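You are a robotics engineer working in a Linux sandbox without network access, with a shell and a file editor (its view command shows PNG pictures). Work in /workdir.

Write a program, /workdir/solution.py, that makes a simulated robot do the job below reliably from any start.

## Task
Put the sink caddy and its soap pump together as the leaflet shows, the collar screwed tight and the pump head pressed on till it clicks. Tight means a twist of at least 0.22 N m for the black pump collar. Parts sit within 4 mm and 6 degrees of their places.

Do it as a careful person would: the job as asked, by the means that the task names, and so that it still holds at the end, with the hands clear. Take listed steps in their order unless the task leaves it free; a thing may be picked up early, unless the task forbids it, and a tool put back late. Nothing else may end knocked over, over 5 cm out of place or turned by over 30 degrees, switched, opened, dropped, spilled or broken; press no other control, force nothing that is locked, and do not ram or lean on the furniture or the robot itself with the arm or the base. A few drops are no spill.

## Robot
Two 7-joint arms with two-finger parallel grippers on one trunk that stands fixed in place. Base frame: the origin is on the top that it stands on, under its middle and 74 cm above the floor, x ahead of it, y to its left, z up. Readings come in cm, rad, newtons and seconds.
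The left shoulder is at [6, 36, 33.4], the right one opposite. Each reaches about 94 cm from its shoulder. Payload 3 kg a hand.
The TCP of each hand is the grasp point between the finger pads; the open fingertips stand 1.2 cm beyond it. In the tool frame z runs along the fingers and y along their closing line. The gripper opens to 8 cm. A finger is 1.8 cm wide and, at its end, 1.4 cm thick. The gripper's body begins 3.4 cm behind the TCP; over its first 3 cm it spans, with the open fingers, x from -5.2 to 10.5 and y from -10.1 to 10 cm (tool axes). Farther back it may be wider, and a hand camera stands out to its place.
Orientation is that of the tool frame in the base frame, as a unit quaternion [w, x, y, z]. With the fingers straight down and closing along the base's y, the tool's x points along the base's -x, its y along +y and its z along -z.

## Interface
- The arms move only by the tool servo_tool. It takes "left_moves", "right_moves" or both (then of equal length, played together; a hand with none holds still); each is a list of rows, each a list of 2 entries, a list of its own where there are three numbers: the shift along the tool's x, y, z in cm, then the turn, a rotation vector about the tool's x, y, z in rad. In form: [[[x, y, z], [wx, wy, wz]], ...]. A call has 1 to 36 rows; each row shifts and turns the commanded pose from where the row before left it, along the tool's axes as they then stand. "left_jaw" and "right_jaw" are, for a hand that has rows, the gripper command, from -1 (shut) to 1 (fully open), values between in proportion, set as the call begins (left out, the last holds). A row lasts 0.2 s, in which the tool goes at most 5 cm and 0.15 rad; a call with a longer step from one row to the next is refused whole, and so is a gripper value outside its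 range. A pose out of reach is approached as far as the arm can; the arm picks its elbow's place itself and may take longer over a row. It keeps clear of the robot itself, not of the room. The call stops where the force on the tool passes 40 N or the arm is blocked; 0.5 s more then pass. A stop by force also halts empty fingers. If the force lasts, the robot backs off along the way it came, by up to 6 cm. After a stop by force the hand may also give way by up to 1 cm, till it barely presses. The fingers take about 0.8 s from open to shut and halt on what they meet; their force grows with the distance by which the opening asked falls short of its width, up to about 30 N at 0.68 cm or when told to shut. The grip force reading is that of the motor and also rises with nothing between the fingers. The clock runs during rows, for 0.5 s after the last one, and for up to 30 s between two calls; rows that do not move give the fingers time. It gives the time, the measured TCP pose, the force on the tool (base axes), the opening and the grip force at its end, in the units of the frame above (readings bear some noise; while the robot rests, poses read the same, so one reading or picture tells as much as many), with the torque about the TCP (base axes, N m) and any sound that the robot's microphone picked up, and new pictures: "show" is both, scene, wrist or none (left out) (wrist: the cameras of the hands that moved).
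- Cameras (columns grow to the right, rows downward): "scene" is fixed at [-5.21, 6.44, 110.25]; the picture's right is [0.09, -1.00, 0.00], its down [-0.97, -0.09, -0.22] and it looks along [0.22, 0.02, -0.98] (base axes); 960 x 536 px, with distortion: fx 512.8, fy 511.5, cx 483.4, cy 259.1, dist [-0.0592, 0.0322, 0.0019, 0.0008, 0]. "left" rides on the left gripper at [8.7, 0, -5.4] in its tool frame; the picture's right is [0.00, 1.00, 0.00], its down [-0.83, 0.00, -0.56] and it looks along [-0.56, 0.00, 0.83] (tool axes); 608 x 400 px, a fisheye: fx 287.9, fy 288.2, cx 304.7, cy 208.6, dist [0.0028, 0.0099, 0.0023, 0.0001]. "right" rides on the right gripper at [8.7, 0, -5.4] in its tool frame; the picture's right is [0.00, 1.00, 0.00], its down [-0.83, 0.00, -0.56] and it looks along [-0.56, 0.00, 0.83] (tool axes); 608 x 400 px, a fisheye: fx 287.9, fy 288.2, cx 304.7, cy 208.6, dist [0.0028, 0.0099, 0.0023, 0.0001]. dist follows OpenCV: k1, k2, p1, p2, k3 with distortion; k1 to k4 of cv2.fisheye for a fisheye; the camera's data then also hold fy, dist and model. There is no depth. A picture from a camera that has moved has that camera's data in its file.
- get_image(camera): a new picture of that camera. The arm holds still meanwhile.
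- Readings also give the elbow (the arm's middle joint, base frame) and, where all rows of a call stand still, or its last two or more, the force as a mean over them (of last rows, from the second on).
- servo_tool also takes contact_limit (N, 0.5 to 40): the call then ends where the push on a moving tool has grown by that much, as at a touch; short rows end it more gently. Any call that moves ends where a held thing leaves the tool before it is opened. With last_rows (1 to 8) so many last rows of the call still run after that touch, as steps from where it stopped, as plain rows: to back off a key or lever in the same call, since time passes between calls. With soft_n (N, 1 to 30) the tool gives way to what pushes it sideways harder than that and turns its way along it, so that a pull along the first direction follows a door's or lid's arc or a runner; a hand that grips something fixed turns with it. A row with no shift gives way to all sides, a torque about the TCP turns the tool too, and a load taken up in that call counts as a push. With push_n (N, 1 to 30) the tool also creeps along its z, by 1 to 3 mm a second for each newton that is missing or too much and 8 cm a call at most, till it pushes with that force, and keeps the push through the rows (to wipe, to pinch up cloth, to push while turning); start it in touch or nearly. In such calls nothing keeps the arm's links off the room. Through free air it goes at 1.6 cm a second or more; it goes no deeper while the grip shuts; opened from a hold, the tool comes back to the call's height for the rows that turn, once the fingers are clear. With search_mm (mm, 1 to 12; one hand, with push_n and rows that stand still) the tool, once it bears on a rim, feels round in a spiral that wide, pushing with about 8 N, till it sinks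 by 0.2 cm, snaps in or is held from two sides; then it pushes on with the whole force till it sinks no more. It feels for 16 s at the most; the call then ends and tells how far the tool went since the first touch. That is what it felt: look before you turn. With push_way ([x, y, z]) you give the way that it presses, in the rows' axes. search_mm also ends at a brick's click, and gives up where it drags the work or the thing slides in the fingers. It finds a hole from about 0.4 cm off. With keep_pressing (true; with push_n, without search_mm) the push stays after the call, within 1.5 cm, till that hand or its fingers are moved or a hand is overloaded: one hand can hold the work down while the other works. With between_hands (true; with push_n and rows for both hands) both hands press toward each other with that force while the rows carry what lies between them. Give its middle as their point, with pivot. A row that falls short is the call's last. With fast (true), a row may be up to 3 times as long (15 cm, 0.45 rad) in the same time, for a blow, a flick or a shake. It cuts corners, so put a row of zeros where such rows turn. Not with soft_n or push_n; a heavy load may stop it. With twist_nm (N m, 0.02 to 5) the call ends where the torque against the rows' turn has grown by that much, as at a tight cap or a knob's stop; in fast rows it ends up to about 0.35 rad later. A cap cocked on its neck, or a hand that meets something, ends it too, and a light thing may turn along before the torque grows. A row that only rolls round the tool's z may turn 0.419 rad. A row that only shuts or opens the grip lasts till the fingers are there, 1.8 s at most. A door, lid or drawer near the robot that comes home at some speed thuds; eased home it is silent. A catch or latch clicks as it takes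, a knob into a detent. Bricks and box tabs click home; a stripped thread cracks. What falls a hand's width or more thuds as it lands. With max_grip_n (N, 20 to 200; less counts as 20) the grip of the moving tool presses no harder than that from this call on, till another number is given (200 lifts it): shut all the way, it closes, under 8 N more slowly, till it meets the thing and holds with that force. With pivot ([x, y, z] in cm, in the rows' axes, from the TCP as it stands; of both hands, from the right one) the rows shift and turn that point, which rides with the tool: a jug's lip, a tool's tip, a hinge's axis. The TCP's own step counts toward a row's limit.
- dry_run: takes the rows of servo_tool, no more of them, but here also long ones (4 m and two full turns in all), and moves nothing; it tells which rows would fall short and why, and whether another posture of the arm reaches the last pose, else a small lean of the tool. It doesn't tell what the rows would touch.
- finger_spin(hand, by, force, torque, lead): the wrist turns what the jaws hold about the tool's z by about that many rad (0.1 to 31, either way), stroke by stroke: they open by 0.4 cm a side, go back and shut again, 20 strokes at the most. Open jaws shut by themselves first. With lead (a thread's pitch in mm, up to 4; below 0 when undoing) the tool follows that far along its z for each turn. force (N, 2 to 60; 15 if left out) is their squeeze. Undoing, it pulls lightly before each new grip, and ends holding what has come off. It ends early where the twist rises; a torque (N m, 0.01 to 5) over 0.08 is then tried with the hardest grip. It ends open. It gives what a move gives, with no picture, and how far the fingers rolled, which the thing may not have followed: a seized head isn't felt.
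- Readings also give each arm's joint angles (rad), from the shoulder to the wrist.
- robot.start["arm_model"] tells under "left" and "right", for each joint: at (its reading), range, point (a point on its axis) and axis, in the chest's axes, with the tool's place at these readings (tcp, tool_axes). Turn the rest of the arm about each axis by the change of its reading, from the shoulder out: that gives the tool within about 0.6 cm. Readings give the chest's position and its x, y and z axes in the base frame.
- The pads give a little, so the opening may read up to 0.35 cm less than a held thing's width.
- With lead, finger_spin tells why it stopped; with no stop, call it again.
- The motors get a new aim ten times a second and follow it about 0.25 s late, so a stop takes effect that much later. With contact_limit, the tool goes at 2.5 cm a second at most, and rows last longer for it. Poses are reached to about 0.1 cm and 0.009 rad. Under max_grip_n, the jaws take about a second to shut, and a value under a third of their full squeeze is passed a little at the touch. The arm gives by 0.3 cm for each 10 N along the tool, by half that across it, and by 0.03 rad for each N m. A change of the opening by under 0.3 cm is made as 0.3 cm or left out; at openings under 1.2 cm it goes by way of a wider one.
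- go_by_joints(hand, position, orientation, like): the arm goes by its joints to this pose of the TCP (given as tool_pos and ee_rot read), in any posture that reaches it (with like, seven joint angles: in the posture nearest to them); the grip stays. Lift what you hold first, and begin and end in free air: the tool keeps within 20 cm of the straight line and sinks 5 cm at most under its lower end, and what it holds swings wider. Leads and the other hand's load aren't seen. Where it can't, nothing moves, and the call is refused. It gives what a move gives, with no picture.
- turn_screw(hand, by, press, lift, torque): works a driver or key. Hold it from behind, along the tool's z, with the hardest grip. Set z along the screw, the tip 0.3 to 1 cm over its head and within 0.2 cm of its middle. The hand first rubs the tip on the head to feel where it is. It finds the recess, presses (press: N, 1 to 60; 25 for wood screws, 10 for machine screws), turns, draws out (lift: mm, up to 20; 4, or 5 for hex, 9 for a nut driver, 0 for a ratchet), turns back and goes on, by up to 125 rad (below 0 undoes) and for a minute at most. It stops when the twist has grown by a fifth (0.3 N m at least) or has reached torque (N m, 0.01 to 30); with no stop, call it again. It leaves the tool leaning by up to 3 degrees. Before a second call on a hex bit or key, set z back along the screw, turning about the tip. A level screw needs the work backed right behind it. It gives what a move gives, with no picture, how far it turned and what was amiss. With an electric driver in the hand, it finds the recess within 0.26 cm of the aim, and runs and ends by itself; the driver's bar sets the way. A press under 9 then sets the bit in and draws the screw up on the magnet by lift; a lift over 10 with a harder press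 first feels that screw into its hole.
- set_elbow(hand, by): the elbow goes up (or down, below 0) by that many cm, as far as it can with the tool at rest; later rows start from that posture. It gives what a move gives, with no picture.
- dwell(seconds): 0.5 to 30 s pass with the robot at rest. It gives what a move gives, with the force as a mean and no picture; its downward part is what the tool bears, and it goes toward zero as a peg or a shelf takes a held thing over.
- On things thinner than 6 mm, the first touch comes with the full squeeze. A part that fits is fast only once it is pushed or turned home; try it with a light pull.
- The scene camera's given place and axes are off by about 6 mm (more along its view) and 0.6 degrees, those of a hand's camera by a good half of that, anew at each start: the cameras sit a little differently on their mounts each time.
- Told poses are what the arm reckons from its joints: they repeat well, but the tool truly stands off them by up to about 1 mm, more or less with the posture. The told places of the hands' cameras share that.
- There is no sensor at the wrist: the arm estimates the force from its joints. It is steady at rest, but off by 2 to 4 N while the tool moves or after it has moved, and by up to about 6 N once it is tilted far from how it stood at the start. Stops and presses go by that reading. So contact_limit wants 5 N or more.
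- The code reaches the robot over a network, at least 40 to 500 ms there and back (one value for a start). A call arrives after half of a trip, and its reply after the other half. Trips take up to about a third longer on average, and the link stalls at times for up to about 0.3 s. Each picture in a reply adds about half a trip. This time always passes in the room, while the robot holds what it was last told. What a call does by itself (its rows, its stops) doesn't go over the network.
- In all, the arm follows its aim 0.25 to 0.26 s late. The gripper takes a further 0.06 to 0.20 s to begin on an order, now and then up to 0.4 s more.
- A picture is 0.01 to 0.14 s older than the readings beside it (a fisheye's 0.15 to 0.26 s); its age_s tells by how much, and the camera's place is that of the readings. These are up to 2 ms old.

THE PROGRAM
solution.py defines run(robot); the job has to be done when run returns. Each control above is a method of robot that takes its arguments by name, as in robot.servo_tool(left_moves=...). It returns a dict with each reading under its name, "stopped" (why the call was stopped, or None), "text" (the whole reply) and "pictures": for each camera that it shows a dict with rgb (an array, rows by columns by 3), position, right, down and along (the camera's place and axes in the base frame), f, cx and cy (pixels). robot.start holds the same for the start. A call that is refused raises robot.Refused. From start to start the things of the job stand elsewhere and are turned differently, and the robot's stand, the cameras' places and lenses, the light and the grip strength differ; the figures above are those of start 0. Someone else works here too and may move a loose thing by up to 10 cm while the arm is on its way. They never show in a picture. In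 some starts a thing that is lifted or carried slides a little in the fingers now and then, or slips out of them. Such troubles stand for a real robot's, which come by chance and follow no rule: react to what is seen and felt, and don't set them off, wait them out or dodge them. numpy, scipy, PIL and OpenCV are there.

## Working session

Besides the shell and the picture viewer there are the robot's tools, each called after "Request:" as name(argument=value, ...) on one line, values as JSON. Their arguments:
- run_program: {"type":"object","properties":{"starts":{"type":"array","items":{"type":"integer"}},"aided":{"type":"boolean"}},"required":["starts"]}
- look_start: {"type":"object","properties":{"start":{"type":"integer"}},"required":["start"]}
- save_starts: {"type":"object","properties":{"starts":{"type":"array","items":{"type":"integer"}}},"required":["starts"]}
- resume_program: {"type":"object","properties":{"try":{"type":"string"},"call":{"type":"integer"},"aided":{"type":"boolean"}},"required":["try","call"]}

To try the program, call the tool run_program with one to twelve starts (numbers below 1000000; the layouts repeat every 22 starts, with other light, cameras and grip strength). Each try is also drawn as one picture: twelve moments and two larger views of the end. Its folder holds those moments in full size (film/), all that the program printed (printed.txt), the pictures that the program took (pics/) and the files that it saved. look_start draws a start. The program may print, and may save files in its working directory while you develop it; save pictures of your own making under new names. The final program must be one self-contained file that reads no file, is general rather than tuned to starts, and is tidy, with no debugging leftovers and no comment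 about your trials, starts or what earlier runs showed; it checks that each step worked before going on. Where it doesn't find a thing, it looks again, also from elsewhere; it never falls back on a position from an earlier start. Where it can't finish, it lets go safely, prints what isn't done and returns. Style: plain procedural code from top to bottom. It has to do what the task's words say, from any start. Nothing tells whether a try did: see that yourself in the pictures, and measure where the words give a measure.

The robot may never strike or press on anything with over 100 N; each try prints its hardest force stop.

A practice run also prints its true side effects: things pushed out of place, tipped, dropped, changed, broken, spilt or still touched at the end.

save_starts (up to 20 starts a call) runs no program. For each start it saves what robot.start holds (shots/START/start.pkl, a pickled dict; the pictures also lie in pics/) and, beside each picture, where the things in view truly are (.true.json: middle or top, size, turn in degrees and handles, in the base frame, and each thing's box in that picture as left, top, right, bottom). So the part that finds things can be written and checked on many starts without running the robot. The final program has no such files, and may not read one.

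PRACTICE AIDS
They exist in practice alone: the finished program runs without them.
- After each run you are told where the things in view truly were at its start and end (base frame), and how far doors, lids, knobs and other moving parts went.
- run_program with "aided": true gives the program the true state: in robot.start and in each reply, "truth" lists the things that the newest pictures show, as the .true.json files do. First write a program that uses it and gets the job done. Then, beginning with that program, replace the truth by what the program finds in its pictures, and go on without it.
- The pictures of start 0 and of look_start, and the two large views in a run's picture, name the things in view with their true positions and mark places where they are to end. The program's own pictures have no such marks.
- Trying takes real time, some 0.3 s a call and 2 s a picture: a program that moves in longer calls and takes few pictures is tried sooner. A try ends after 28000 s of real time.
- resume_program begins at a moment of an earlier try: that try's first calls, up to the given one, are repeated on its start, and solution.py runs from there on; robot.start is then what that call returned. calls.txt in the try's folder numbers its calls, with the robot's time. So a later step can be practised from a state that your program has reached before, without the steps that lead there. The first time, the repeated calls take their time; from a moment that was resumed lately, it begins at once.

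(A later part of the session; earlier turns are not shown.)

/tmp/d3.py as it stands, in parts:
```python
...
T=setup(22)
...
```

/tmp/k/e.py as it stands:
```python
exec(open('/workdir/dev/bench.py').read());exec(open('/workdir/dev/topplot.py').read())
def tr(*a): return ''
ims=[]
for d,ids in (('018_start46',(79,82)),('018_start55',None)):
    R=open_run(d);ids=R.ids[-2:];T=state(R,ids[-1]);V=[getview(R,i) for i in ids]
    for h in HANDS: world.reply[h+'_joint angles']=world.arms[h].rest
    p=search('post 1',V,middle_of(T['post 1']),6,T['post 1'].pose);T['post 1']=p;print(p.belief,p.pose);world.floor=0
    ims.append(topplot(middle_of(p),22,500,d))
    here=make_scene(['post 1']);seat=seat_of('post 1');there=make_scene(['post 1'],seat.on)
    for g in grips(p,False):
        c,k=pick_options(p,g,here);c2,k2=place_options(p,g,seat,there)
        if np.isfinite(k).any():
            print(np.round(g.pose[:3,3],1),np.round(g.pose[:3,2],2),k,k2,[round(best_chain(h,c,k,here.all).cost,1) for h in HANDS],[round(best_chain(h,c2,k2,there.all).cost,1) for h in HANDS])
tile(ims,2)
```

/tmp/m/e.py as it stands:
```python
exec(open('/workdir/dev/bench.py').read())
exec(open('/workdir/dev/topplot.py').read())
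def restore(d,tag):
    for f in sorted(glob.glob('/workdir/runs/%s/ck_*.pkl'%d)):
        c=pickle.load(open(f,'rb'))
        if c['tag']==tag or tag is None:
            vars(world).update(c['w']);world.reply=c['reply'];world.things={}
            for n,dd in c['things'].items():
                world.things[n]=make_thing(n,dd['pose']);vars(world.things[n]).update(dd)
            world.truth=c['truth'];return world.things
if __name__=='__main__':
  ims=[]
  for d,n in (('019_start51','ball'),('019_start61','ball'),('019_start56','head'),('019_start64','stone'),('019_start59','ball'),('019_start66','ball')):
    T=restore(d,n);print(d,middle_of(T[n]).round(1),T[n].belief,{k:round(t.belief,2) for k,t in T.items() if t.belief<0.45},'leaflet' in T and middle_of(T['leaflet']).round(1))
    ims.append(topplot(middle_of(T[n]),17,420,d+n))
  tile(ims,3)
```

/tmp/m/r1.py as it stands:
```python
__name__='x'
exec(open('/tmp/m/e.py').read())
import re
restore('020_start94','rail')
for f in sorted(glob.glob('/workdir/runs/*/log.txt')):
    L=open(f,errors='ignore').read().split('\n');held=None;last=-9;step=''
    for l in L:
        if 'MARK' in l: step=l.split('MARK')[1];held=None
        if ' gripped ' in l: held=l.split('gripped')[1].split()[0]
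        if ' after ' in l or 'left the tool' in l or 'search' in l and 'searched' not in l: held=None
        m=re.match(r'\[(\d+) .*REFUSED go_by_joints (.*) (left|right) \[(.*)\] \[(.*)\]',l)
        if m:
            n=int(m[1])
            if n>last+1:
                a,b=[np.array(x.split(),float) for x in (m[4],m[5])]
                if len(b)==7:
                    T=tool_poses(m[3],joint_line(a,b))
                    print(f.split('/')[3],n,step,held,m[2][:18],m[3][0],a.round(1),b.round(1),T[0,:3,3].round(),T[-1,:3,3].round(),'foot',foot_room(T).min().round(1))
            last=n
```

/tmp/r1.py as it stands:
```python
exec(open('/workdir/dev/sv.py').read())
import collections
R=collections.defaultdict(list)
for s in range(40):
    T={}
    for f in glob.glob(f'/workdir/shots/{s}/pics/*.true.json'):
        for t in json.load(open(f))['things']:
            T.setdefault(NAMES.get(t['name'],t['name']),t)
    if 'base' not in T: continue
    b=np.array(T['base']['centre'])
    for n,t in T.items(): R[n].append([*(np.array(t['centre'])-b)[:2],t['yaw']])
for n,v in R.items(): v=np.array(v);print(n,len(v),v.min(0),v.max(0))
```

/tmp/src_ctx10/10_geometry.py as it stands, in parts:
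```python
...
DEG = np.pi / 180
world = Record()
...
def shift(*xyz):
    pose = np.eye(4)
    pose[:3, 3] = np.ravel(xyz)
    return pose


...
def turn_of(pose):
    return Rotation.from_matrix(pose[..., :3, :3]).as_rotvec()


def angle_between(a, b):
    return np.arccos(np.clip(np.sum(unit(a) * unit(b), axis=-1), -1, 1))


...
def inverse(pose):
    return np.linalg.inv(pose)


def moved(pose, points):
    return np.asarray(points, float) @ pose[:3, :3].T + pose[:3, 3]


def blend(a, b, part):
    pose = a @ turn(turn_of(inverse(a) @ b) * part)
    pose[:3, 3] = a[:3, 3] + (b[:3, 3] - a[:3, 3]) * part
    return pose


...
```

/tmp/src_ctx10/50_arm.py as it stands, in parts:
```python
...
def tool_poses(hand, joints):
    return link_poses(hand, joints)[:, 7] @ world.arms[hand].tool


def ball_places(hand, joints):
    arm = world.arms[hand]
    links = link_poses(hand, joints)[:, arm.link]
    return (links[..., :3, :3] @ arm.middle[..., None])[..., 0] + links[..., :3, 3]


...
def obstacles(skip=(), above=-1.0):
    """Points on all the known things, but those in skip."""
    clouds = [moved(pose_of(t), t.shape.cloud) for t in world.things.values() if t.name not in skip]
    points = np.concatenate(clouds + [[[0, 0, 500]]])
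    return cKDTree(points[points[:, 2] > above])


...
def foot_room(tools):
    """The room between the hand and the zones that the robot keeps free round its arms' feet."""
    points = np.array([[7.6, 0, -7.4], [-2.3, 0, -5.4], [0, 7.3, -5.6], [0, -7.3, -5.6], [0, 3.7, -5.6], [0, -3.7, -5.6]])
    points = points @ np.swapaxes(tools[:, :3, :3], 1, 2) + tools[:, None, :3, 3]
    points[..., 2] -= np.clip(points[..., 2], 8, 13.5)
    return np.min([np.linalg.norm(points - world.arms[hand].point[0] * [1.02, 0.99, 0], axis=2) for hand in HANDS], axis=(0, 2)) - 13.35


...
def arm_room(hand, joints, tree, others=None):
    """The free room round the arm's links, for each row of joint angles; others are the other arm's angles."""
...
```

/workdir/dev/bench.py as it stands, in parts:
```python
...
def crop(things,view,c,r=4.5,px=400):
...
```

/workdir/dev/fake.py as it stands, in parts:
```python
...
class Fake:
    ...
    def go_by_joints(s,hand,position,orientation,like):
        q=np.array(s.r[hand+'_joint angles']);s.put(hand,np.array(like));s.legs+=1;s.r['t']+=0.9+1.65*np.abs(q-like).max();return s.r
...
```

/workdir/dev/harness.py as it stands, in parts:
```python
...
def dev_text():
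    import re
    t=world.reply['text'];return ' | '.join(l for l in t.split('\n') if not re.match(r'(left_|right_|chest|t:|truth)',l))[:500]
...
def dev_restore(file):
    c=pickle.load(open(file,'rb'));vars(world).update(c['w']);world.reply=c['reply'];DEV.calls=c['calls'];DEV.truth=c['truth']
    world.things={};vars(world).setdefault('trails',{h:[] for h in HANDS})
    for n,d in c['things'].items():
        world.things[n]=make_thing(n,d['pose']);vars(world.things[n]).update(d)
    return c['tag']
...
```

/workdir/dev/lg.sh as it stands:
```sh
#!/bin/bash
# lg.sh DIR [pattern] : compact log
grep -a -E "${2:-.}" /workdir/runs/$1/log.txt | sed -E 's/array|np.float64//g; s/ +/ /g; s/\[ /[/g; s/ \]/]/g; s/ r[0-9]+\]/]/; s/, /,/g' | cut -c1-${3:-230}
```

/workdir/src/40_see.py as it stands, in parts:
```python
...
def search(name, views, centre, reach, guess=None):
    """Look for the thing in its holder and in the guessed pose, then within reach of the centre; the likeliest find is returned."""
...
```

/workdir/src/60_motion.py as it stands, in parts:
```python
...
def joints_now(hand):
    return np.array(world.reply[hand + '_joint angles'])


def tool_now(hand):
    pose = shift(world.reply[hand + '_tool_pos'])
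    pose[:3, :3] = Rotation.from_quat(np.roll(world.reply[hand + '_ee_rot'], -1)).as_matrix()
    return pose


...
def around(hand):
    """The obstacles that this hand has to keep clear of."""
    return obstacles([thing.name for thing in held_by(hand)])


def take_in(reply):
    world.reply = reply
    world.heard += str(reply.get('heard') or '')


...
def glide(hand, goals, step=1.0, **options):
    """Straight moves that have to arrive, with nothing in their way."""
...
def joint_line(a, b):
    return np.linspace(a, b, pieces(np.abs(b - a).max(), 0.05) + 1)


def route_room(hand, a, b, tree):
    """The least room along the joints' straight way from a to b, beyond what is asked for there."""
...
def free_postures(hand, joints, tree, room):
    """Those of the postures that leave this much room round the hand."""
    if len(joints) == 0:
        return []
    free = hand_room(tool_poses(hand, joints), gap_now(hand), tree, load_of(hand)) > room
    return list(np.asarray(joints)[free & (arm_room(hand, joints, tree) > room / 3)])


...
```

```bash
cd /workdir; python - <<'E'
s=open('/tmp/m/r1.py').read()
s=s.replace("""print(f.split('/')[3],n,step,held,m[2][:18],m[3][0],a.round(1),b.round(1),T[0,:3,3].round(),T[-1,:3,3].round(),'foot',foot_room(T).min().round(1))""",
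"""P=T[:,:3,3];S=np.linspace(P[0],P[-1],len(P));g=T[:,2,:3];sl=np.array([blend(T[0],T[-1],k) for k in np.linspace(0,1,len(T))])
                    dev=np.linalg.norm(turn_of(inverse(sl)@T),axis=1).max()/DEG
                    print(f.split('/')[3][4:],n,held,'off',np.linalg.norm(P-S,axis=1).max().round(),'sink',(S[:,2].min()-P[:,2].min()).round(1),'zmin',P[:,2].min().round(),'rot',round(np.linalg.norm(turn_of(inverse(T[0])@T[-1]))/DEG),'dev',round(dev),'g0',round(angle_between(g,g[0]).max()/DEG),'gend',round(angle_between(g[-1],g[0])/DEG),'tilt',[round(x/DEG) for x in (angle_between(g[0],-Z),angle_between(g,-Z).max(),angle_between(g[-1],-Z))],'q6',a[5],b[5])""")
open('/tmp/m/r2.py','w').write(s)
E
OPENBLAS_NUM_THREADS=1 python /tmp/m/r2.py | sed -E 's/ +/ /g' | tail -46 | grep -v "start99 2[6-9]"
```

```text
start65 129 rail off 6.0 sink 0.6 zmin 8.0 rot 57 dev 6 g0 29 gend 29 tilt [15, 32, 32] q6 -0.22 0.37
start58 307 rail off 6.0 sink 0.0 zmin 14.0 rot 51 dev 12 g0 17 gend 15 tilt [12, 25, 18] q6 -0.47 0.29
start59 440 grid off 3.0 sink 0.0 zmin 1.0 rot 43 dev 4 g0 36 gend 36 tilt [32, 32, 13] q6 -0.21 0.27
start64 307 rail off 6.0 sink 0.0 zmin 8.0 rot 71 dev 4 g0 69 gend 69 tilt [14, 60, 60] q6 -0.35 0.22
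start64 385 grid off 3.0 sink 0.0 zmin 9.0 rot 163 dev 180 g0 67 gend 67 tilt [36, 36, 36] q6 -0.06 0.36
start64 458 stone off 6.0 sink 0.9 zmin 6.0 rot 179 dev 179 g0 33 gend 33 tilt [0, 33, 33] q6 0.79 0.59
start66 339 head off 10.0 sink 1.3 zmin 6.0 rot 101 dev 180 g0 17 gend 12 tilt [9, 13, 13] q6 -0.33 0.25
start66 461 rail off 4.0 sink 0.6 zmin 8.0 rot 62 dev 5 g0 21 gend 21 tilt [15, 16, 16] q6 -0.43 0.22
start67 203 collar off 10.0 sink 0.0 zmin 8.0 rot 177 dev 9 g0 21 gend 16 tilt [15, 29, 28] q6 -0.41 0.44
start67 369 rail off 10.0 sink 0.3 zmin 13.0 rot 99 dev 19 g0 30 gend 19 tilt [21, 34, 25] q6 -0.52 0.68
start69 49 bottle off 7.0 sink 0.0 zmin 14.0 rot 134 dev 7 g0 14 gend 14 tilt [27, 30, 14] q6 0.25 -0.45
start69 137 spring off 2.0 sink 0.0 zmin 27.0 rot 92 dev 10 g0 29 gend 29 tilt [0, 29, 29] q6 1.24 1.32
start69 192 collar off 9.0 sink 0.3 zmin 7.0 rot 55 dev 22 g0 41 gend 31 tilt [15, 28, 17] q6 -0.43 0.55
start69 243 head off 6.0 sink 0.3 zmin 7.0 rot 135 dev 11 g0 41 gend 41 tilt [13, 54, 54] q6 -0.15 0.61
start69 251 head off 4.0 sink 0.0 zmin 20.0 rot 95 dev 2 g0 16 gend 16 tilt [32, 37, 32] q6 0.56 -0.07
start69 253 head off 3.0 sink 0.0 zmin 10.0 rot 110 dev 2 g0 36 gend 36 tilt [32, 32, 11] q6 -0.08 -0.3
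start69 452 grid off 6.0 sink 0.0 zmin 15.0 rot 100 dev 3 g0 48 gend 48 tilt [29, 55, 55] q6 -0.33 -0.24
start69 455 grid off 6.0 sink 0.0 zmin 11.0 rot 104 dev 4 g0 68 gend 68 tilt [55, 55, 20] q6 -0.24 -0.03
start101 138 rail off 8.0 sink 1.3 zmin 7.0 rot 88 dev 9 g0 54 gend 54 tilt [15, 44, 44] q6 -0.43 0.41
start101 317 brush off 7.0 sink 0.0 zmin 14.0 rot 52 dev 6 g0 13 gend 13 tilt [26, 26, 13] q6 0.3 -0.48
start94 116 rail off 10.0 sink 0.5 zmin 8.0 rot 74 dev 11 g0 56 gend 56 tilt [15, 49, 49] q6 -0.46 0.36
start96 226 collar off 3.0 sink 0.0 zmin 9.0 rot 46 dev 4 g0 18 gend 18 tilt [1, 18, 18] q6 1.16 0.64
start116 309 rail off 8.0 sink 1.3 zmin 7.0 rot 67 dev 13 g0 49 gend 49 tilt [15, 46, 46] q6 -0.46 0.41
start116 317 rail off 2.0 sink 0.1 zmin 9.0 rot 31 dev 4 g0 11 gend 11 tilt [45, 46, 42] q6 -0.33 0.28
start118 373 head off 6.0 sink 0.4 zmin 7.0 rot 154 dev 9 g0 17 gend 11 tilt [17, 19, 19] q6 -0.44 -0.04
start90 240 head off 3.0 sink 0.0 zmin 7.0 rot 40 dev 7 g0 36 gend 36 tilt [0, 36, 36] q6 -0.29 0.3
start90 323 rail off 4.0 sink 0.0 zmin 13.0 rot 54 dev 2 g0 38 gend 38 tilt [33, 41, 41] q6 -0.48 0.69
start90 511 None off 2.0 sink 0.0 zmin 49.0 rot 44 dev 4 g0 44 gend 44 tilt [27, 60, 60] q6 0.88 0.77
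start92 83 bottle off 8.0 sink 0.0 zmin 14.0 rot 44 dev 20 g0 38 gend 38 tilt [25, 30, 15] q6 0.27 -0.46
start92 234 collar off 11.0 sink 0.0 zmin 7.0 rot 165 dev 174 g0 21 gend 15 tilt [15, 31, 30] q6 -0.4 0.53
start92 432 rail off 5.0 sink 0.1 zmin 13.0 rot 83 dev 7 g0 14 gend 14 tilt [15, 24, 22] q6 -0.48 0.33
start93 233 head off 13.0 sink 0.7 zmin 7.0 rot 114 dev 179 g0 24 gend 12 tilt [15, 29, 28] q6 -0.49 0.37
start93 320 rail off 2.0 sink 0.1 zmin 19.0 rot 34 dev 3 g0 33 gend 33 tilt [26, 39, 39] q6 -0.47 0.36
start93 457 cup off 2.0 sink 0.0 zmin 9.0 rot 64 dev 9 g0 25 gend 24 tilt [36, 36, 15] q6 -0.07 0.29
start95 222 head off 6.0 sink 0.1 zmin 7.0 rot 55 dev 10 g0 28 gend 25 tilt [15, 18, 16] q6 -0.13 0.3
start95 305 rail off 3.0 sink 0.1 zmin 9.0 rot 39 dev 6 g0 25 gend 25 tilt [15, 21, 21] q6 -0.35 0.24
start95 444 cup off 6.0 sink 0.0 zmin 10.0 rot 155 dev 10 g0 23 gend 23 tilt [15, 34, 33] q6 0.5 -0.13
start99 48 bottle off 10.0 sink 0.0 zmin 14.0 rot 33 dev 24 g0 33 gend 33 tilt [25, 36, 14] q6 0.45 -0.46
start99 249 head off 4.0 sink 0.0 zmin 8.0 rot 61 dev 5 g0 56 gend 56 tilt [15, 41, 41] q6 -0.45 0.02
start99 255 head off 1.0 sink 0.0 zmin 5.0 rot 20 dev 2 g0 14 gend 14 tilt [6, 15, 15] q6 0.72 0.85
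```

```bash
cd /workdir; dev/lg.sh 023_start99 '.' 200 | awk '/MARK free/,/MARK barrel/' | head -14; ls runs/023_start99 | grep -E "ck_00|w004"; cat dev/build.py
```

```text
[38 t56] === MARK free
[38 t56] === MARK bottle
[38 t56] plan bottle ('left',(5.4),([-0.22,0. ,9.02]),([0.26,0. ,-0.97]),([-0.37,-0.05,-0.03,2.6 ,0.32,0.76,-2.38]))
[41 t90] confirm bottle [43.81 47.68 6.59] s0.78 lean[0. -0.39] 0.71 0.72 [0. 0.78 0.68] TRUE bottle=[43.9,47.6,6.6] y-9.0 t0
[43 t93] confirm bottle [43.82 47.64 6.61] s0.75 lean[0.01 -0.64] 0.66 0.72 [0. 0.75 0.65] TRUE bottle=[43.9,47.6,6.6] y-9.0 t0
[45 t97] gripped bottle 5.59 5.6 [0.3 -0.9 0.4]
[47 t98] in hand bottle 0.76 ((0.76),([-0.02,-0.06,-0.06]),-1) ((0.46),([-0.25,-0.03,-0.02]),3)
[48 t102] REFUSED go_by_joints it found no way there; nothing moved left [0.13 -0.41 -0.16 2.73 -0.5 0.45 -1.18] [0.27 -0.05 -0.21 2.78 -2.59 -0.46 1.12]
[49 t104] REFUSED go_by_joints it found no way there; nothing moved left [-0.09 -0.32 0.09 2.77 -0.85 0.16 -0.72] [0.27 -0.05 -0.21 2.78 -2.59 -0.46 1.12]
[50 t106] REFUSED go_by_joints it found no way there; nothing moved left [-0.32 -0.27 0.36 2.84 -1.07 -0.13 -0.41] [0.27 -0.05 -0.21 2.78 -2.59 -0.46 1.12]
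[53 t110] in hand bottle 0.74 ((0.74),([-0.06,-0.04,-0.03]),0) ((0.28),([0. ,-0.1 ,1.01]),-6)
[53 t110] base [28.9 16.03 1.16] 0.17 0.38 0.83 909.1 base=[29.0,15.8,1.2] y-90.0 t0
[55 t112] watch right 6.62 [43.35 15.97 11.27] [0.75 0.53 0.13 2.01 1.4 0.57 0.94]
[58 t117] in hand bottle 0.74 ((0.78),([-0.15,-0.05,-0.]),-1) ((0.69),([-0.15,-0.05,-0.01]),-1)
ck_0038.pkl
ck_0068.pkl
w0041.pkl
w0043.pkl
w0047.pkl
import glob,sys,re
fs=sorted(glob.glob('/workdir/src/[0-9]*.py'))
s=''.join(open(f).read().rstrip('\n')+'\n\n\n' for f in fs)
if sys.argv[1:]==['--final']:
    s=''.join(l for l in s.splitlines(True) if not l.rstrip().endswith('# DEV'))
else:
    for e in (sys.argv[1:] or ['/workdir/dev/harness.py','/workdir/dev/main.py']): s+='\n\n'+open(e).read()
open('/workdir/solution.py','w').write(s.rstrip('\n')+'\n')
```

```bash
cd /workdir; cat > dev/exp9.py <<'E'
def run(robot):
    dev_restore('/workdir/runs/023_start99/ck_0038.pkl');world.robot=robot;world.reply=robot.start
    w=pickle.load(open('/workdir/runs/023_start99/w0047.pkl','rb'));vars(world.things['bottle']).update(w['things']['bottle'])
    h='left';world.aims[h]=tool_now(h);glide(h,[shift(-5,-10,22)@tool_now(h)],3)
    world.floor=22;rnd=np.random.default_rng(3);arm=world.arms[h];tree=around(h);out=[]
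    while len(out)<130 and world.reply['t']<480:
        a=joints_now(h);s=rnd.choice([0.1,0.3,0.6])
        b=a+rnd.normal(0,s,7)*[0.5,0.4,0.6,0.4,1.5,1,1.5]
        if rnd.random()<0.5: b[5]=rnd.uniform(-0.5,0.6)
        b=np.clip(b,arm.low+0.08,arm.high-0.08)
        t=tool_poses(h,b)[0]
        if angle_between(t[:3,2],-Z)>1.0 or not free_postures(h,[b],tree,3.5) or route_room(h,a,b,tree)<0: continue
        t0=world.reply['t']
        try:
            take_in(robot.go_by_joints(hand=h,position=t[:3,3].tolist(),like=b.tolist(),orientation=np.roll(Rotation.from_matrix(t[:3,:3]).as_quat(),1).tolist()))
            out.append((a,b,joints_now(h),world.reply['t']-t0,world.reply['stopped'],dev_text()))
        except robot.Refused as e: out.append((a,b,None,0,None,str(e)))
        pickle.dump(out,open('out.pkl','wb'))
        if world.reply['stopped']: break
    print(len(out),sum(o[2] is None for o in out),world.reply['stopped'])
E
python dev/build.py dev/harness.py dev/exp9.py
```

```text
(no output)
```

Request:
resume_program(try="023_start99", call=47)

```text
start 99: the program ran to its end; ended at 260 s after 131 calls; force stops 0; side effects: caddy bottle is still touched; picture: runs/024_start99/film.png
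truly, at the start (base frame, cm): square soap bottle middle [43.9, 47.6, 6.6], turned -9.0 degrees; white pump barrel middle [40.3, 37.6, 6.7], turned -90.0 degrees; steel valve ball middle [28.5, 36.3, 1.5], turned -61.0 degrees; pump spring middle [38.2, 49.4, 1.9], turned -51.0 degrees; pump plunger middle [44.4, 38.8, 3.0], turned -1.0 degrees; square rail post middle [42.1, -7.4, 7.5], turned 1.0 degrees; square rail post middle [42.2, -13.8, 7.5], turned 1.0 degrees; steel cloth rail middle [31.3, -21.9, 2.7], turned -89.0 degrees; slatted drip grid middle [7.5, -18.2, 0.7], turned 87.0 degrees; scouring stone middle [19.1, -8.9, 2.1], turned 135.0 degrees; orange brush cup middle [30.4, -6.0, 2.9], turned 129.0 degrees; wooden palm brush middle [32.0, -15.1, 4.5], turned 120.0 degrees; black pump collar middle [22.4, 59.4, 1.4], turned 66.0 degrees; steel pump head middle [19.3, 41.7, 2.0], turned 154.0 degrees; caddy leaflet middle [58.3, 20.8, 13.3], turned -89.0 degrees; blue pump board middle [31.8, 44.8, 2.5], turned -90.0 degrees
truly, at the end (base frame, cm): square soap bottle middle [5.2, 7.9, 47.5], turned -50.0 degrees; white pump barrel middle [40.3, 37.6, 6.7], turned -90.0 degrees; steel valve ball middle [28.5, 36.3, 1.5], turned -61.0 degrees; pump spring middle [38.2, 49.4, 1.9], turned -51.0 degrees; pump plunger middle [44.4, 38.8, 3.0], turned -1.0 degrees; square rail post middle [42.1, -7.4, 7.5], turned 1.0 degrees; square rail post middle [42.2, -13.8, 7.5], turned 1.0 degrees; steel cloth rail middle [31.3, -21.9, 2.7], turned -89.0 degrees; slatted drip grid middle [7.5, -18.2, 0.7], turned 87.0 degrees; scouring stone middle [19.1, -8.9, 2.1], turned 135.0 degrees; orange brush cup middle [30.4, -6.0, 2.9], turned 129.0 degrees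; wooden palm brush middle [32.0, -15.1, 4.5], turned 120.0 degrees; black pump collar middle [22.4, 59.4, 1.4], turned 66.0 degrees; steel pump head middle [19.3, 41.7, 2.0], turned 154.0 degrees
130 7 None
```

```bash
cd /workdir; cat > /tmp/m/r3.py <<'E'
__name__='x'
exec(open('/tmp/m/e.py').read())
restore('023_start99','bottle')
out=pickle.load(open('/workdir/runs/024_start99/out.pkl','rb'))
rows=[]
for a,b,e,dt,st,tx in out:
    T=tool_poses('left',joint_line(a,b));g=T[:,2,:3]
    P=T[:,:3,3]
    if e is None or np.abs(e-b).max()>0.15 or dt>1.3+1.9*np.abs(e-a).max(): print('REF' if e is None else 'odd',a.round(2),b.round(2),e is not None and e.round(2),round(dt,1),P[0].round(),P[-1].round(),'g',round(angle_between(g,g[0]).max()/DEG),round(angle_between(g[-1],g[0])/DEG))
    if e is not None: rows.append((np.abs(e-a).max(),dt,min(a[5],b[5]),np.abs(e-b).max(),angle_between(g,g[0]).max()/DEG))
r=np.array(rows);print(len(r),(r[:,2]<0).sum(),np.percentile(r[:,3],[50,90,100]),r[:,4].max());print(out[0][5])
E
OPENBLAS_NUM_THREADS=1 python /tmp/m/r3.py | sed -E 's/ +/ /g'
```

```text
REF [-0.15 -0.43 0.2 2.66 1.47 -0.26 -0.16] [-0.05 -0.64 0.42 2.86 1.62 -0.11 0.92] False 0 [51. 48. 39.] [46. 35. 36.] g 52 52
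REF [-0.22 -0.41 0.2 2.7 1.58 -0.23 -0.17] [ 0. -0.71 -0.15 2.69 2.08 -0.5 -0.65] False 0 [48. 51. 35.] [38. 56. 40.] g 7 7
REF [-0.28 -0.28 0.11 2.52 1.88 -0. 0.38] [-0.34 -0.27 0.21 2.29 2.78 -0.25 0.56] False 0 [53. 53. 34.] [53. 47. 38.] g 44 44
REF [-0.23 -0.26 0.08 2.54 1.78 -0.45 0.33] [ 0.15 -0.37 -0.17 2.71 1.13 -0.19 1.29] False 0 [46. 59. 36.] [53. 48. 35.] g 29 29
REF [ 0.02 -0.26 0.56 2.28 2.66 -0.47 -0.5 ] [-0.35 -0.47 1.43 2.34 1.9 0.21 0.71] False 0 [48. 19. 36.] [ 38. -11. 34.] g 21 21
odd [ 0.02 -0.26 0.56 2.28 2.66 -0.47 -0.5 ] [-0.08 -0.21 0.35 2.27 2.63 -0.5 -0.49] [-0.07 -0.21 0.34 2.27 2.64 -0.49 -0.51] 1.9 [48. 19. 36.] [51. 33. 35.] g 3 3
odd [-0.21 -0.13 0.13 2.37 1.6 -0.5 -0.81] [-0.24 -0.15 0.16 2.42 1.5 -0.43 -0.92] [-0.21 -0.15 0.13 2.43 1.47 -0.44 -0.9 ] 1.7 [54. 58. 39.] [55. 56. 39.] g 8 8
REF [-0.41 -0.26 0.3 2.47 1.52 -0.27 -1.49] [-0.29 -0.43 0.37 2.65 1.57 -0.23 -0.63] False 0 [54. 55. 40.] [51. 47. 39.] g 39 39
REF [-0.3 -0.22 0.14 2.4 2.02 -0.18 -1.72] [-0.44 -0.33 0.58 2.6 1.68 -0.5 -3.33] False 0 [53. 55. 36.] [49. 48. 38.] g 98 98
odd [ 0.24 -0.75 0.07 2.85 2.02 -0.2 -2.37] [ 0.23 -0.78 0.17 2.86 2.22 -0.16 -2.43] [ 0.26 -0.79 0.18 2.89 2.09 -0.17 -2.28] 1.0 [43. 37. 36.] [41. 33. 36.] g 4 4
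odd [ 0.26 -0.79 0.18 2.89 2.09 -0.17 -2.28] [ 0.28 -0.72 0.47 2.86 1.76 0.47 -2.65] [ 0.28 -0.73 0.47 2.87 1.76 0.48 -2.65] 2.7 [41. 33. 36.] [38. 10. 34.] g 23 23
123 70 [0.03 0.08 0.15] 87.66112108278854
```

```bash
cd /workdir; cat > /tmp/m/r4.py <<'E'
__name__='x'
exec(open('/tmp/m/e.py').read())
restore('023_start92','rail');print(world.origin)
arm=world.arms['right']
for q in ([-1.0,0.61,1.35,2.74,2.58,-0.5,-2.29],[-0.95,0.68,1.4,2.77,-1.43,0.45,0.38]):
    b=ball_places('right',np.array(q))[0];print(tool_poses('right',np.array(q))[0][:3,3].round(1))
    for k in np.flatnonzero((arm.link>2)&(arm.link<6)): print('  ',arm.link[k],(b[k]-world.origin).round(1),arm.radius[k],end='')
    print()
cam=np.array([38.48,-0.3,40.71]);R=Rotation.from_quat(np.roll([0.29946,0.39355,0.85825,-0.13732],-1)).as_matrix()
ax=R@np.array([[0,1,0],[-0.83,0,-0.56],[-0.56,0,0.83]]).T
def ray(u,v):
    u,v=608-u/1.5,400-v/1.5
    d=np.array([(u-304.7)/288,(v-208.6)/288]);th=np.linalg.norm(d);return ax@np.append(d/th*np.sin(th),np.cos(th))
o=np.array([34,-4.2,0])
for u,v in ((738,427),(785,434),(908,462),(750,310),(703,303)):
    r=ray(u,v);print('floor',(cam-r*cam[2]/r[2]-o).round(1))
for u,v in ((785,120),(790,290),(745,375)):
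    r=ray(u,v);print('top',[(cam+r*(x-cam[0])/r[0]-o).round(1) for x in (20,30,36,42)],[(cam+r*(y-cam[1])/r[1]-o).round(1) for y in (-75,-90,-120)])
restore('023_start99','head');arm=world.arms['left']
q=np.array([-0.62,1.02,1.33,2.83,-1.34,1.03,-1.93]);b=ball_places('left',q)
outer, inner = arm.link >= 4, arm.link <= 1
f=np.linalg.norm(b[:, outer, None] - b[:, None, inner], axis=3)[0] - arm.radius[inner]-arm.radius[outer,None]
print(f.min(axis=1).round(1),arm.link[outer],f.argmin(axis=1),b[0,outer].round()[f.min(axis=1).argmin()]);print(arm_room('left',q,obstacles()))
E
OPENBLAS_NUM_THREADS=1 python /tmp/m/r4.py | sed -E 's/ +/ /g; s/array//g'; python - <<'E'
from PIL import Image
o=Image.new('RGB',(1600,800))
for k,f in enumerate(['shots/4/pics/000_scene.png','shots/11/pics/000_scene.png','shots/2/pics/000_scene.png','shots/26/pics/000_scene.png']):
    o.paste(Image.open('/workdir/'+f).convert('RGB').crop((600,0,960,536)).resize((400,596)),(k*400,0))
o.crop((0,0,1600,596)).save('/tmp/a.png')
E
```

```text
[28.96 15.86 -0. ]
[ 23.1 -25.7 9.6]
 3 [ -4.2 -68.3 55.2] 6.2 3 [ -5.6 -64. 58.2] 6.2 3 [ -7. -59.6 61.3] 6.2 4 [ 2.8 -58.9 54.8] 6.2 4 [ 3.4 -54.8 49.2] 6.2 5 [ -0.8 -46.2 45.1] 4.6 5 [ 3.9 -50. 42.7] 4.6 5 [ 8.7 -53.8 40.4] 4.6 5 [ -0.2 -41.5 38.7] 4.6 5 [ 4.5 -45.3 36.3] 4.6 5 [ 9.2 -49.1 34. ] 4.6 5 [ 0.5 -36.2 31.5] 5.2 5 [ 5.2 -40. 29.1] 5.2 5 [ 9.9 -43.8 26.7] 5.2
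[31.5 -7.8 11.4]
 3 [ -2.5 -68.2 53.7] 6.2 3 [ -4.2 -64.2 57.1] 6.2 3 [ -5.8 -60.2 60.5] 6.2 4 [ 3.6 -58. 53.7] 6.2 4 [ 3.4 -53.5 48.4] 6.2 5 [ 9.6 -47.4 42.9] 4.6 5 [ 3.2 -48.3 42.2] 4.6 5 [ -3.2 -49.3 41.6] 4.6 5 [ 9.5 -42.2 36.8] 4.6 5 [ 3.1 -43.1 36.1] 4.6 5 [ -3.3 -44.1 35.5] 4.6 5 [ 9.3 -36.4 29.9] 5.2 5 [ 2.9 -37.3 29.3] 5.2 5 [ -3.5 -38.3 28.7] 5.2
floor [ 0.6 -65.3 0. ]
floor [ -8.4 -67.4 0. ]
floor [-35.5 -68.9 0. ]
floor [ 3.7 -135.7 0. ]
floor [ 19.3 -131.7 0. ]
top [([ -14. , -513.9, 107.7]), ([ -4. , -233.7, 71.4]), ([ 2. , -65.6, 49.7]), ([ 8. , 102.5, 28. ])] [([ 1.8, -70.8, 50.4]), ([ 1.3, -85.8, 52.3]), ([ 0.2, -115.8, 56.2])]
top [([ -14. , -202.8, -6.3]), ([ -4. , -91. , 19.1]), ([ 2. , -23.8, 34.4]), ([ 8. , 43.3, 49.7])] [([ -2.2, -70.8, 23.7]), ([ -3.5, -85.8, 20.3]), ([ -6.2, -115.8, 13.5])]
top [([ -14. , -578.1, -220. ]), ([ -4. , -263.2, -78.9]), ([ 2. , -74.2, 5.7]), ([ 8. , 114.8, 90.4])] [([ 2.1, -70.8, 7.2]), ([ 1.6, -85.8, 0.5]), ([ 0.7, -115.8, -12.9])]
[17.6 12.7 4.5 10.2 16.3 2.3 8.6 15.1 4.3 9.9 16. 17.1 16. 15.1 15.4 16.2 16.9 17.3 17.7 19.2 19.4 20.9 21.5 27. 19.4 16.7 18. ] [4 4 5 5 5 5 5 5 5 5 5 6 6 6 6 7 7 7 7 7 7 7 7 7 7 7 7] [4 4 4 4 4 4 4 4 4 4 4 4 4 4 4 1 4 1 4 1 4 3 4 0 3 0 0] [21. 24. 33.]
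[-6.99]
```

View /tmp/a.png

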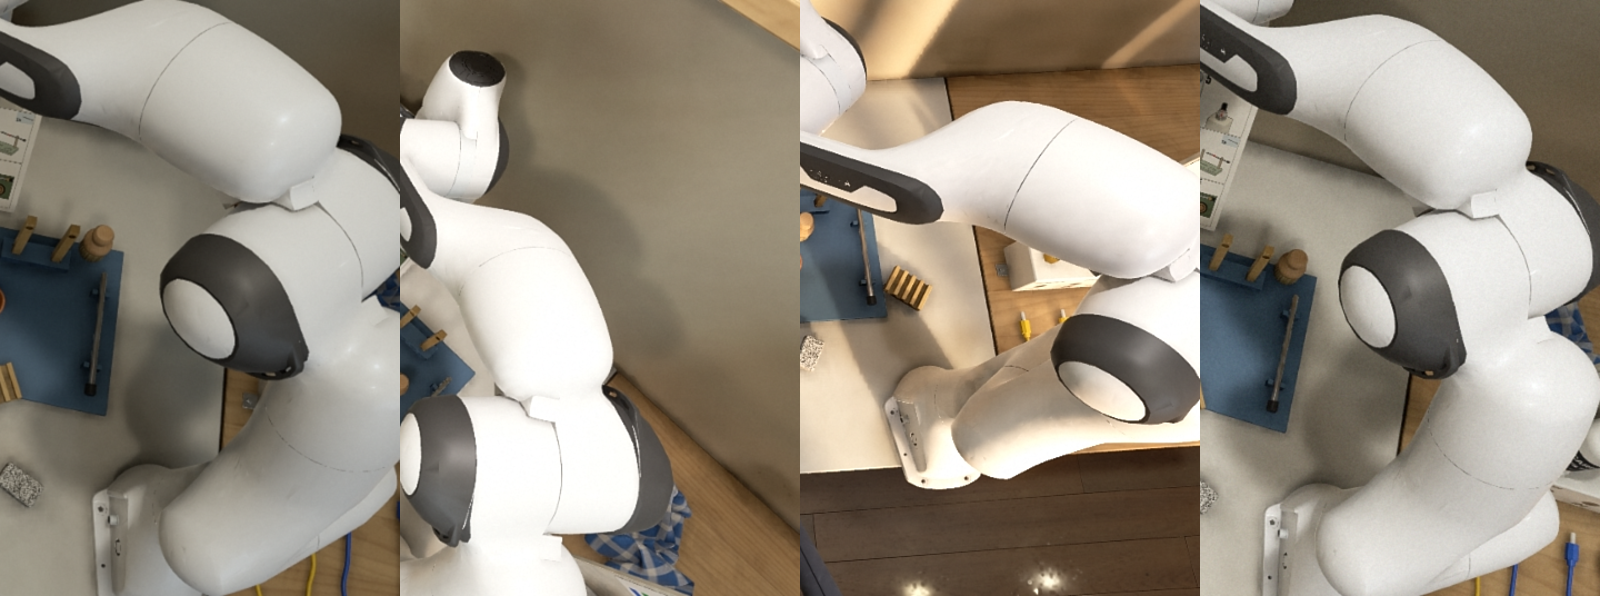

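```bash
cd /workdir; cat > /tmp/m/r5.py <<'E'
__name__='x'
exec(open('/tmp/m/e.py').read())
import re
restore('023_start99','head')
def terms(h,q):
    arm=world.arms[h];b=ball_places(h,np.array(q))
    outer, inner = arm.link >= 5, arm.link <= 1
    f=np.linalg.norm(b[:, outer, None] - b[:, None, inner], axis=3)[0] - arm.radius[inner]-arm.radius[outer,None]
    mast = (np.hypot(b[..., 0] + 1, b[..., 1]) - np.where(b[..., 2] < 25, 7.5, 4.5) - arm.radius)[0]
    return [f[arm.link[outer]==k].min() for k in (5,6,7)]+[mast[arm.link>1].min()]
for q in ([-0.62,1.02,1.33,2.83,-1.34,1.03,-1.93],[-0.58,0.81,1.3,2.87,-1.23,0.85,-2.03]):
    print(np.round(terms('left',q),1),moved(tool_poses('left',np.array(q))[0],np.array([[0,10,-5],[0,-10,-5],[8.7,0,-5.4],[0,0,-20]])).round())
R=[]
for f in sorted(glob.glob('/workdir/runs/0[12][0389]_*/log.txt')):
    for l in open(f,errors='ignore'):
        m=re.search(r"watch (left|right) .*\] \[(.*)\]",l) or re.search(r"plan .*\('(left|right)'.*array\(\[(.*)\]\)\)",l)
        if m: R.append(terms(m[1],np.array(m[2].replace(',',' ').split(),float)))
R=np.array(R);print(len(R));print(np.sort(R,axis=0)[:14].T.round(1))
E
OPENBLAS_NUM_THREADS=1 python /tmp/m/r5.py | sed -E 's/ +/ /g; s/array//g'; grep -a -h -i "robot's body" runs/0[12]*/log.txt | sed -E 's/ +/ /g' | cut -c1-150 | awk '{k=$9$10$11} !(k in s){s[k]=1;print}' | head; echo "=== 95";  dev/lg.sh 023_start95 'MARK|TROUBLE|STOP|SOUND|MOVED|aside|pushed|plan |search |after|in hand stone|both stone' 235 | awk '/MARK stone/,0' | head -24; echo "=== 93";  dev/lg.sh 023_start93 'MARK|TROUBLE|STOP|SOUND|MOVED head|pushed|after (head|grid|stone)|pressed' 235 | awk '/MARK head/,0'
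```

```text
[ 2.3 15.1 16.2 1.8] [[ 9. 2. 11.]
 [24. 16. 10.]
 [22. 3. 9.]
 [19. 7. 25.]]
[ 1.3 14.2 15.1 1.9] [[ 9. 4. 10.]
 [23. 18. 10.]
 [22. 5. 8.]
 [19. 8. 24.]]
1929
[[2.5 3. 3.7 3.8 4.1 4.1 4.5 4.6 4.7 4.8 4.8 5.3 5.4 5.4]
 [2.2 2.3 2.3 3. 3.6 4.3 5. 5.6 5.8 6.2 6.2 6.2 6.9 7.1]
 [3.2 3.7 3.8 4. 4.1 4.2 4.4 4.5 4.5 4.5 4.6 4.6 4.7 4.8]
 [0.1 0.1 0.4 0.6 0.7 0.7 0.8 1. 1.1 1.1 1.1 1.2 1.3 1.3]]
[232 t615 r2005] glide missed left None [-0.33 0.06 4.43] [ 0. -0.01 0. ] [-1.8 0.46 1.35 2.9 2.41 -0.5 1.19] left hand out of reach, approached as fa
[233 t616 r2007] glide missed left None [-0.33 0.07 4.44] [ 0. -0.01 0. ] [-1.8 0.46 1.35 2.9 2.41 -0.5 1.19] left hand out of reach, approached as fa
[238 t651 r2104] glide missed left None [0.03 0.04 3.64] [ 0. -0. -0.] [-1.42 0.35 1.07 2.86 2.56 -0.44 0.81] left hand out of reach, approached as fa
[239 t652 r2106] glide missed left None [0.04 0.05 3.65] [ 0. -0. 0.] [-1.42 0.35 1.07 2.86 2.56 -0.44 0.81] left hand out of reach, approached as far
[246 t689 r2211] glide missed left None [-0.04 -0.22 -0.46] [-0.04 -0. -0.17] [-1.5 0.33 1.07 2.85 2.63 -0.44 0.8 ] left hand out of reach, approached
[252 t723 r2315] glide missed left None [-0.03 0.09 3.73] [ 0. 0. -0.] [-1.42 0.34 1.07 2.86 2.56 -0.44 0.8 ] left hand out of reach, approached as fa
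[253 t724 r2316] glide missed left None [-0.03 0.09 3.74] [ 0. 0. -0.] [-1.42 0.34 1.07 2.86 2.56 -0.44 0.8 ] left hand out of reach, approached as fa
[260 t761 r2418] glide missed left None [-0.1 -0.4 -0.54] [-0.06 -0. -0.21] [-1.44 0.32 1.03 2.85 2.64 -0.43 0.77] left hand out of reach, approached 
[261 t762 r2419] glide missed left None [-0.1 -0.39 -0.54] [-0.06 -0. -0.21] [-1.44 0.32 1.03 2.85 2.64 -0.43 0.77] left hand out of reach, approached
[266 t796 r2514] glide missed left None [0.04 0.08 3.47] [0. 0. 0.01] [-1.42 0.34 1.07 2.86 2.57 -0.44 0.81] left hand out of reach, approached as far
=== 95
[463 t948] === MARK stone
[463 t948] plan stone None
[473 t974] search stone 0.55 [17.06 -20.97 1.28] 0.01 TRUE stone=[17.0,-21.0,1.3] y-63.0 t0
[478 t991] search stone 0.48 [17.06 -20.89 1.28] 0.01 TRUE stone=[17.0,-21.0,1.3] y-63.0 t0
[478 t991] plan stone ('left',(7.6),([-0. ,-2.15,2.45]),([0.,0.,-1.]),([0.81,0.5 ,0.56,2.17,-0.47,0.59,0.62]))
[489 t1008] in hand stone 0.65 ((0.65),([-0.01,0.04,-0.02]),0) ((0.44),([-0.09,0.05,-0.06]),-5)
[489 t1008] TROUBLE stone the stone cannot be set in as it is held
[491 t1010] aside stone [17.96 2.76 0.1] [0. 0. 1.]
[492 t1010] in hand stone 0.63 ((0.63),([-0.01,0.04,-0.02]),0) ((0.49),([-0.09,0.05,-0.05]),-4)
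[495 t1019] in hand stone 0.6 ((0.6),([-0.02,0.03,-0.01]),0) ((0.22),([-0.92,0.01,-0.05]),7)
[509 t1048] search stone 0.49 [18.04 2.7 1.28] 0.01 TRUE stone=[18.1,2.7,1.3] y90.0 t0
[514 t1060] search stone 0.48 [18.1 2.65 1.29] 0.02 TRUE stone=[18.1,2.7,1.3] y90.0 t0
[514 t1060] plan stone ('right',(5.6),([-0. ,-0. ,2.45]),([0.,0.,-1.]),([0.63,0.14,0.58,2.7 ,-0.23,0.33,-0.13]))
[526 t1079] in hand stone 0.68 ((0.68),([-0.05,0.03,-0.01]),1) ((0.35),([0.47,-0.06,0.11]),-8)
[529 t1083] in hand stone 0.74 ((0.74),([-0.02,0.04,-0.04]),1) ((0.45),([0.02,0.02,0.06]),6)
[534 t1091] in hand stone 0.74 ((0.78),([-0.05,0.03,-0.]),1) ((0.49),([-0.03,0. ,0.08]),4)
[534 t1091] both stone [31.62 1.43 6.73] s0.75 lean[-31.41 -0.46] base [33.7 0.73 1.12] s0.74 lean[0. 0.05] TRUE stone=[31.7,1.5,6.7] y91.0 t33 base=[34.0,0.8,1.2] y-90.0 t0
[541 t1100] after stone [32.4 1.67 4.45] s0.69 lean[-0.08 -0.1] 0.63 [0.63 0.58 0.19] [0.33 0.16 0.04] 0.0 TRUE stone=[32.5,1.8,4.5] y90.0 t0
[541 t1100] plan stone None
[541 t1100] TROUBLE stone there is no way to grip the stone
[545 t1133] after stone [32.41 1.68 4.45] s0.69 lean[-0.11 -0.02] 0.62 [0.62 0.58 0.57] [0.33 0.17 0.04] 0.0 TRUE stone=[32.5,1.8,4.5] y90.0 t0
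[545 t1133] plan stone None
[545 t1133] TROUBLE stone there is no way to grip the stone
[549 t1166] after stone [32.4 1.68 4.45] s0.69 lean[-0.15 0.01] 0.63 [0.63 0.58 0.58] [0.32 0.17 0.05] 0.0 TRUE stone=[32.5,1.8,4.5] y90.0 t0
=== 93
[222 t502] === MARK head
[247 t548] SOUND servo_tool snap
[247 t553] pressed None [-0.3 1.9 15.6] snap [0.06 -0.04 -0.09]
[253 t559] after head [30.57 20.52 16.55] s0.66 lean[-1.32 0.77] 0.65 [0.64 0.21 0.59] [-0.07 0.13 -0.03] 0.02 TRUE head=[30.6,20.3,16.5] y-80.0 t2
[253 t559] === MARK post 1
[281 t605] === MARK post 2
[308 t645] === MARK rail
[356 t728] === MARK grid
[382 t774] after grid [31.3 11.4 3.03] s0.67 lean[-0.24 -0.02] 0.66 [0.42 0.27 0.49 0.65 0.57 0.58 0.15] [-0.78 -0.1 0.57] 0.01 TRUE grid=[31.3,11.5,3.1] y90.0 t0
[385 t790] pushed grid right 8 [1. -0. 0.] 2.0 [0. 0. -1.] None [1.1 -1.4 -0.1] [-0.09 -0.01 0.02]
[392 t807] pushed grid right 0 [0. 1. -0.] 1.0 [0.17 -0. -0.98] None [-0.9 -0.3 -0.4] [0. -0.05 -0.04]
[396 t811] after grid [32.05 11.48 3.05] s0.64 lean[0.21 0.05] 0.63 [0.38 0.37 0.67 0.47 0.47 0.42 0.33] [-0.14 -0.1 0.59] 0.01 TRUE grid=[32.0,11.5,3.1] y90.0 t0
[400 t829] pushed grid right 8 [1. -0. 0.] 2.0 [0. 0. -1.] None [1.1 -1.5 -0.1] [-0.05 -0.05 -0.01]
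[408 t849] pushed grid right 0 [0. 1. -0.] 1.0 [0.17 -0. -0.98] None [-0.8 -1.2 0.] [-0.01 -0. -0.02]
[413 t857] after grid [32.12 11.55 2.74] s0.64 lean[-0.19 4.22] 0.63 [0.72 0.66 0.66 0.5 0.44 0.4 0.59] [-0.06 -0.05 0.28] 0.07 TRUE grid=[32.2,11.5,2.8] y90.0 t4
[417 t873] pushed grid right 8 [1. 0. 0.] 2.0 [-0. 0. -1.] None [0.3 -1.4 -0.6] [-0.06 -0.01 0.02]
[424 t890] pushed grid right 0 [-0. 1. -0.] 1.0 [0.17 0. -0.98] None [-1. -1.2 -1.] [0.04 -0.04 -0.03]
[428 t894] after grid [32.12 11.54 2.74] s0.71 lean[-0.23 4.18] 0.71 [0.73 0.67 0.67 0.51 0.44 0.4 0.66] [-0.06 -0.06 0.28] 0.07 TRUE grid=[32.2,11.5,2.8] y90.0 t4
[432 t911] pushed grid right 8 [1. 0. 0.] 2.0 [-0. 0. -1.] None [0.4 0.8 -0.1] [-0.09 -0.04 0.01]
[439 t927] pushed grid right 0 [-0. 1. -0.] 1.0 [0.17 0. -0.98] None [1. -1.3 -0.5] [-0.03 -0.04 -0.06]
[443 t931] after grid [32.11 11.56 2.73] s0.72 lean[-0.17 4.18] 0.72 [0.73 0.67 0.67 0.52 0.44 0.4 0.67] [-0.05 -0.05 0.28] 0.07 TRUE grid=[32.1,11.5,2.8] y90.0 t4
[443 t931] === MARK cup
[476 t986] === MARK stone
[504 t1033] after stone [31.51 11.76 4.67] s0.56 lean[-0.14 2.09] 0.51 [0.34 0.48 0.2] [-0.56 0.24 0.23] 0.05 TRUE stone=[31.5,11.9,4.8] y-89.0 t4
[511 t1052] pushed stone right 8 [1. 0. 0.] 1.26 [0.12 -0.12 -0.98] None [0.1 0.5 0.1] [-0. -0.02 -0.02]
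[515 t1059] after stone [32.22 11.81 4.75] s0.61 lean[0.18 3.23] 0.59 [0.52 0.46 0.55] [-0.01 0.22 0.31] 0.05 TRUE stone=[32.1,11.9,4.8] y-91.0 t4
[515 t1059] === MARK brush
```

```bash
cd /workdir; for s in 93 116 90; do dev/lg.sh 023_start$s 'head' 215 | grep -E "confirm|in hand|both|after|gripped" | tail -7; done; ls runs/023_start93 | grep -E "^f02[345]"; cat dev/wv.py | head -30; grep -n "head" src/22_models.py
```

```text
[229 t517] confirm head [20.27 38.45 2.02] s0.65 lean[0.65 -0.3] 0.51 0.46 [0. 0.65 0.55] TRUE head=[20.4,38.2,2.0] y-81.0 t0
[231 t521] gripped head 2.5 2.6 [-0.1 0.7 1.2]
[233 t523] in hand head 0.71 ((0.71),([0.04,0.03,-0.05]),1) ((0.32),([0.18,-0.04,0.84]),16)
[239 t537] in hand head 0.71 ((0.71),([0.07,0.04,-0.08]),0) ((0.33),([-0.84,-0.01,-1.6]),6) ((0.17),([-0.64,-0.08,-1.28]),14)
[244 t545] in hand head 0.6 ((0.58),([0.07,0.04,0.06]),3) ((0.42),([-0.01,0.03,0.27]),5)
[244 t545] both head [30.73 20.4 18.76] s0.68 lean[-0.99 0.19] bottle [32.51 20.47 6.45] s0.77 lean[-0.22 0.48] barrel [32.54 20.44 7.55] s0.00 lean[-0. 0.13] plunger [32.52 20.46 14.4] s0.37 lean[-0.07 0.16] collar
[253 t559] after head [30.57 20.52 16.55] s0.66 lean[-1.32 0.77] 0.65 [0.64 0.21 0.59] [-0.07 0.13 -0.03] 0.02 TRUE head=[30.6,20.3,16.5] y-80.0 t2
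[227 t487] in hand head 0.8 ((0.8),([0.02,0.05,-0.06]),0) ((0.74),([-0.02,0.05,-0.04]),0)
[230 t491] in hand head 0.72 ((0.72),([0.03,0.05,-0.07]),1) ((0.64),([-0.03,0.04,-0.01]),1)
[235 t500] in hand head 0.68 ((0.64),([0.02,0.05,-0.06]),1) ((0.55),([0.02,0.05,-0.06]),1)
[235 t500] both head [30.76 5.54 18.83] s0.69 lean[-0.19 0.06] bottle [32.8 5.54 6.45] s0.52 lean[0.4 -0.53] barrel [32.74 5.58 7.54] s0.00 lean[-0.12 -0.19] plunger [32.73 5.57 14.4] s0.48 lean[-0.1 -0.12] collar [
[238 t502] in hand head 0.68 ((0.69),([0.04,0.05,-0.08]),1) ((0.61),([0.05,0.04,-0.08]),0)
[238 t502] both head [30.91 5.58 18.28] s0.69 lean[-0.35 0.15] bottle [32.78 5.55 6.45] s0.47 lean[0.41 -0.53] barrel [32.72 5.58 7.54] s0.00 lean[-0.12 -0.19] plunger [32.71 5.57 14.4] s0.58 lean[-0.09 -0.12] colla
[247 t518] after head [30.68 5.69 16.52] s0.68 lean[-1.5 -0.68] 0.68 [0.69 0.41 0.38] [-0.09 0.06 -0.05] 0.06 TRUE head=[30.6,5.7,16.5] y-93.0 t3
[236 t517] confirm head [17.38 53.7 1.21] s0.71 lean[-0.02 -0.15] 0.71 0.61 [0. 0.71 0.61] TRUE head=[17.4,53.6,1.2] y-43.0 t0
[238 t520] gripped head 2.5 2.6 [0.2 -2.6 0.4]
[240 t522] in hand head 0.74 ((0.74),([0.03,0.06,-0.]),0) ((0.63),([-0.07,0.06,0.08]),-1)
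[245 t530] in hand head 0.7 ((0.7),([0.02,0.07,0.01]),0) ((0.36),([-0.1 ,0.07,0.37]),-8)
[250 t538] in hand head 0.66 ((0.6),([0. ,0.07,0.03]),0) ((0.52),([0.02,0.07,0.02]),-1)
[250 t538] both head [30.67 20.64 18.82] s0.69 lean[-0.02 0.25] bottle [32.64 20.69 6.4] s0.73 lean[0.03 0.23] barrel [32.62 20.69 7.5] s0.00 lean[-0.08 0.21] plunger [32.61 20.68 14.36] s0.60 lean[-0.1 0.04] collar
[259 t551] after head [30.65 20.59 16.52] s0.76 lean[-0.24 0.6] 0.76 [0.76 0.34 0.7] [-0.17 -0.07 -0.] 0.02 TRUE head=[30.6,20.6,16.5] y-89.0 t1
f0244_both.jpg
f0253_after.jpg
f0256_confirm.jpg
f0258_confirm.jpg
import sys,pickle,glob,numpy as np,cv2
from types import SimpleNamespace
# wv.py dir cols scale files(ids)   wrist views / fit pictures of a run -> /tmp/a.png
d=sys.argv[1];cols=int(sys.argv[2]);sc=float(sys.argv[3]);ims=[]
for a in sys.argv[4:]:
    if a[0]=='f':
        for f in sorted(glob.glob(f'{d}/f{int(a[1:]):04d}*.jpg')): ims.append(cv2.resize(cv2.imread(f),None,fx=sc,fy=sc,interpolation=cv2.INTER_AREA))
        continue
    im=pickle.load(open(f'{d}/w{int(a):04d}.pkl','rb'))['view'].image[::-1,::-1].astype(np.float32)
    im=cv2.resize((np.clip(im/np.percentile(im,99.5),0,1)**0.8*255).astype(np.uint8),None,fx=sc,fy=sc,interpolation=cv2.INTER_CUBIC)[...,::-1].copy()
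    cv2.putText(im,a,(4,16),0,0.6,(0,255,255),2);ims.append(im)
H=max(i.shape[0] for i in ims);W=max(i.shape[1] for i in ims)
out=np.zeros((H*((len(ims)+cols-1)//cols),W*cols,3),np.uint8)
for k,i in enumerate(ims): out[k//cols*H:k//cols*H+i.shape[0],k%cols*W:k%cols*W+i.shape[1]]=i
cv2.imwrite('/tmp/a.png',out)
43:    if name == 'head':
```

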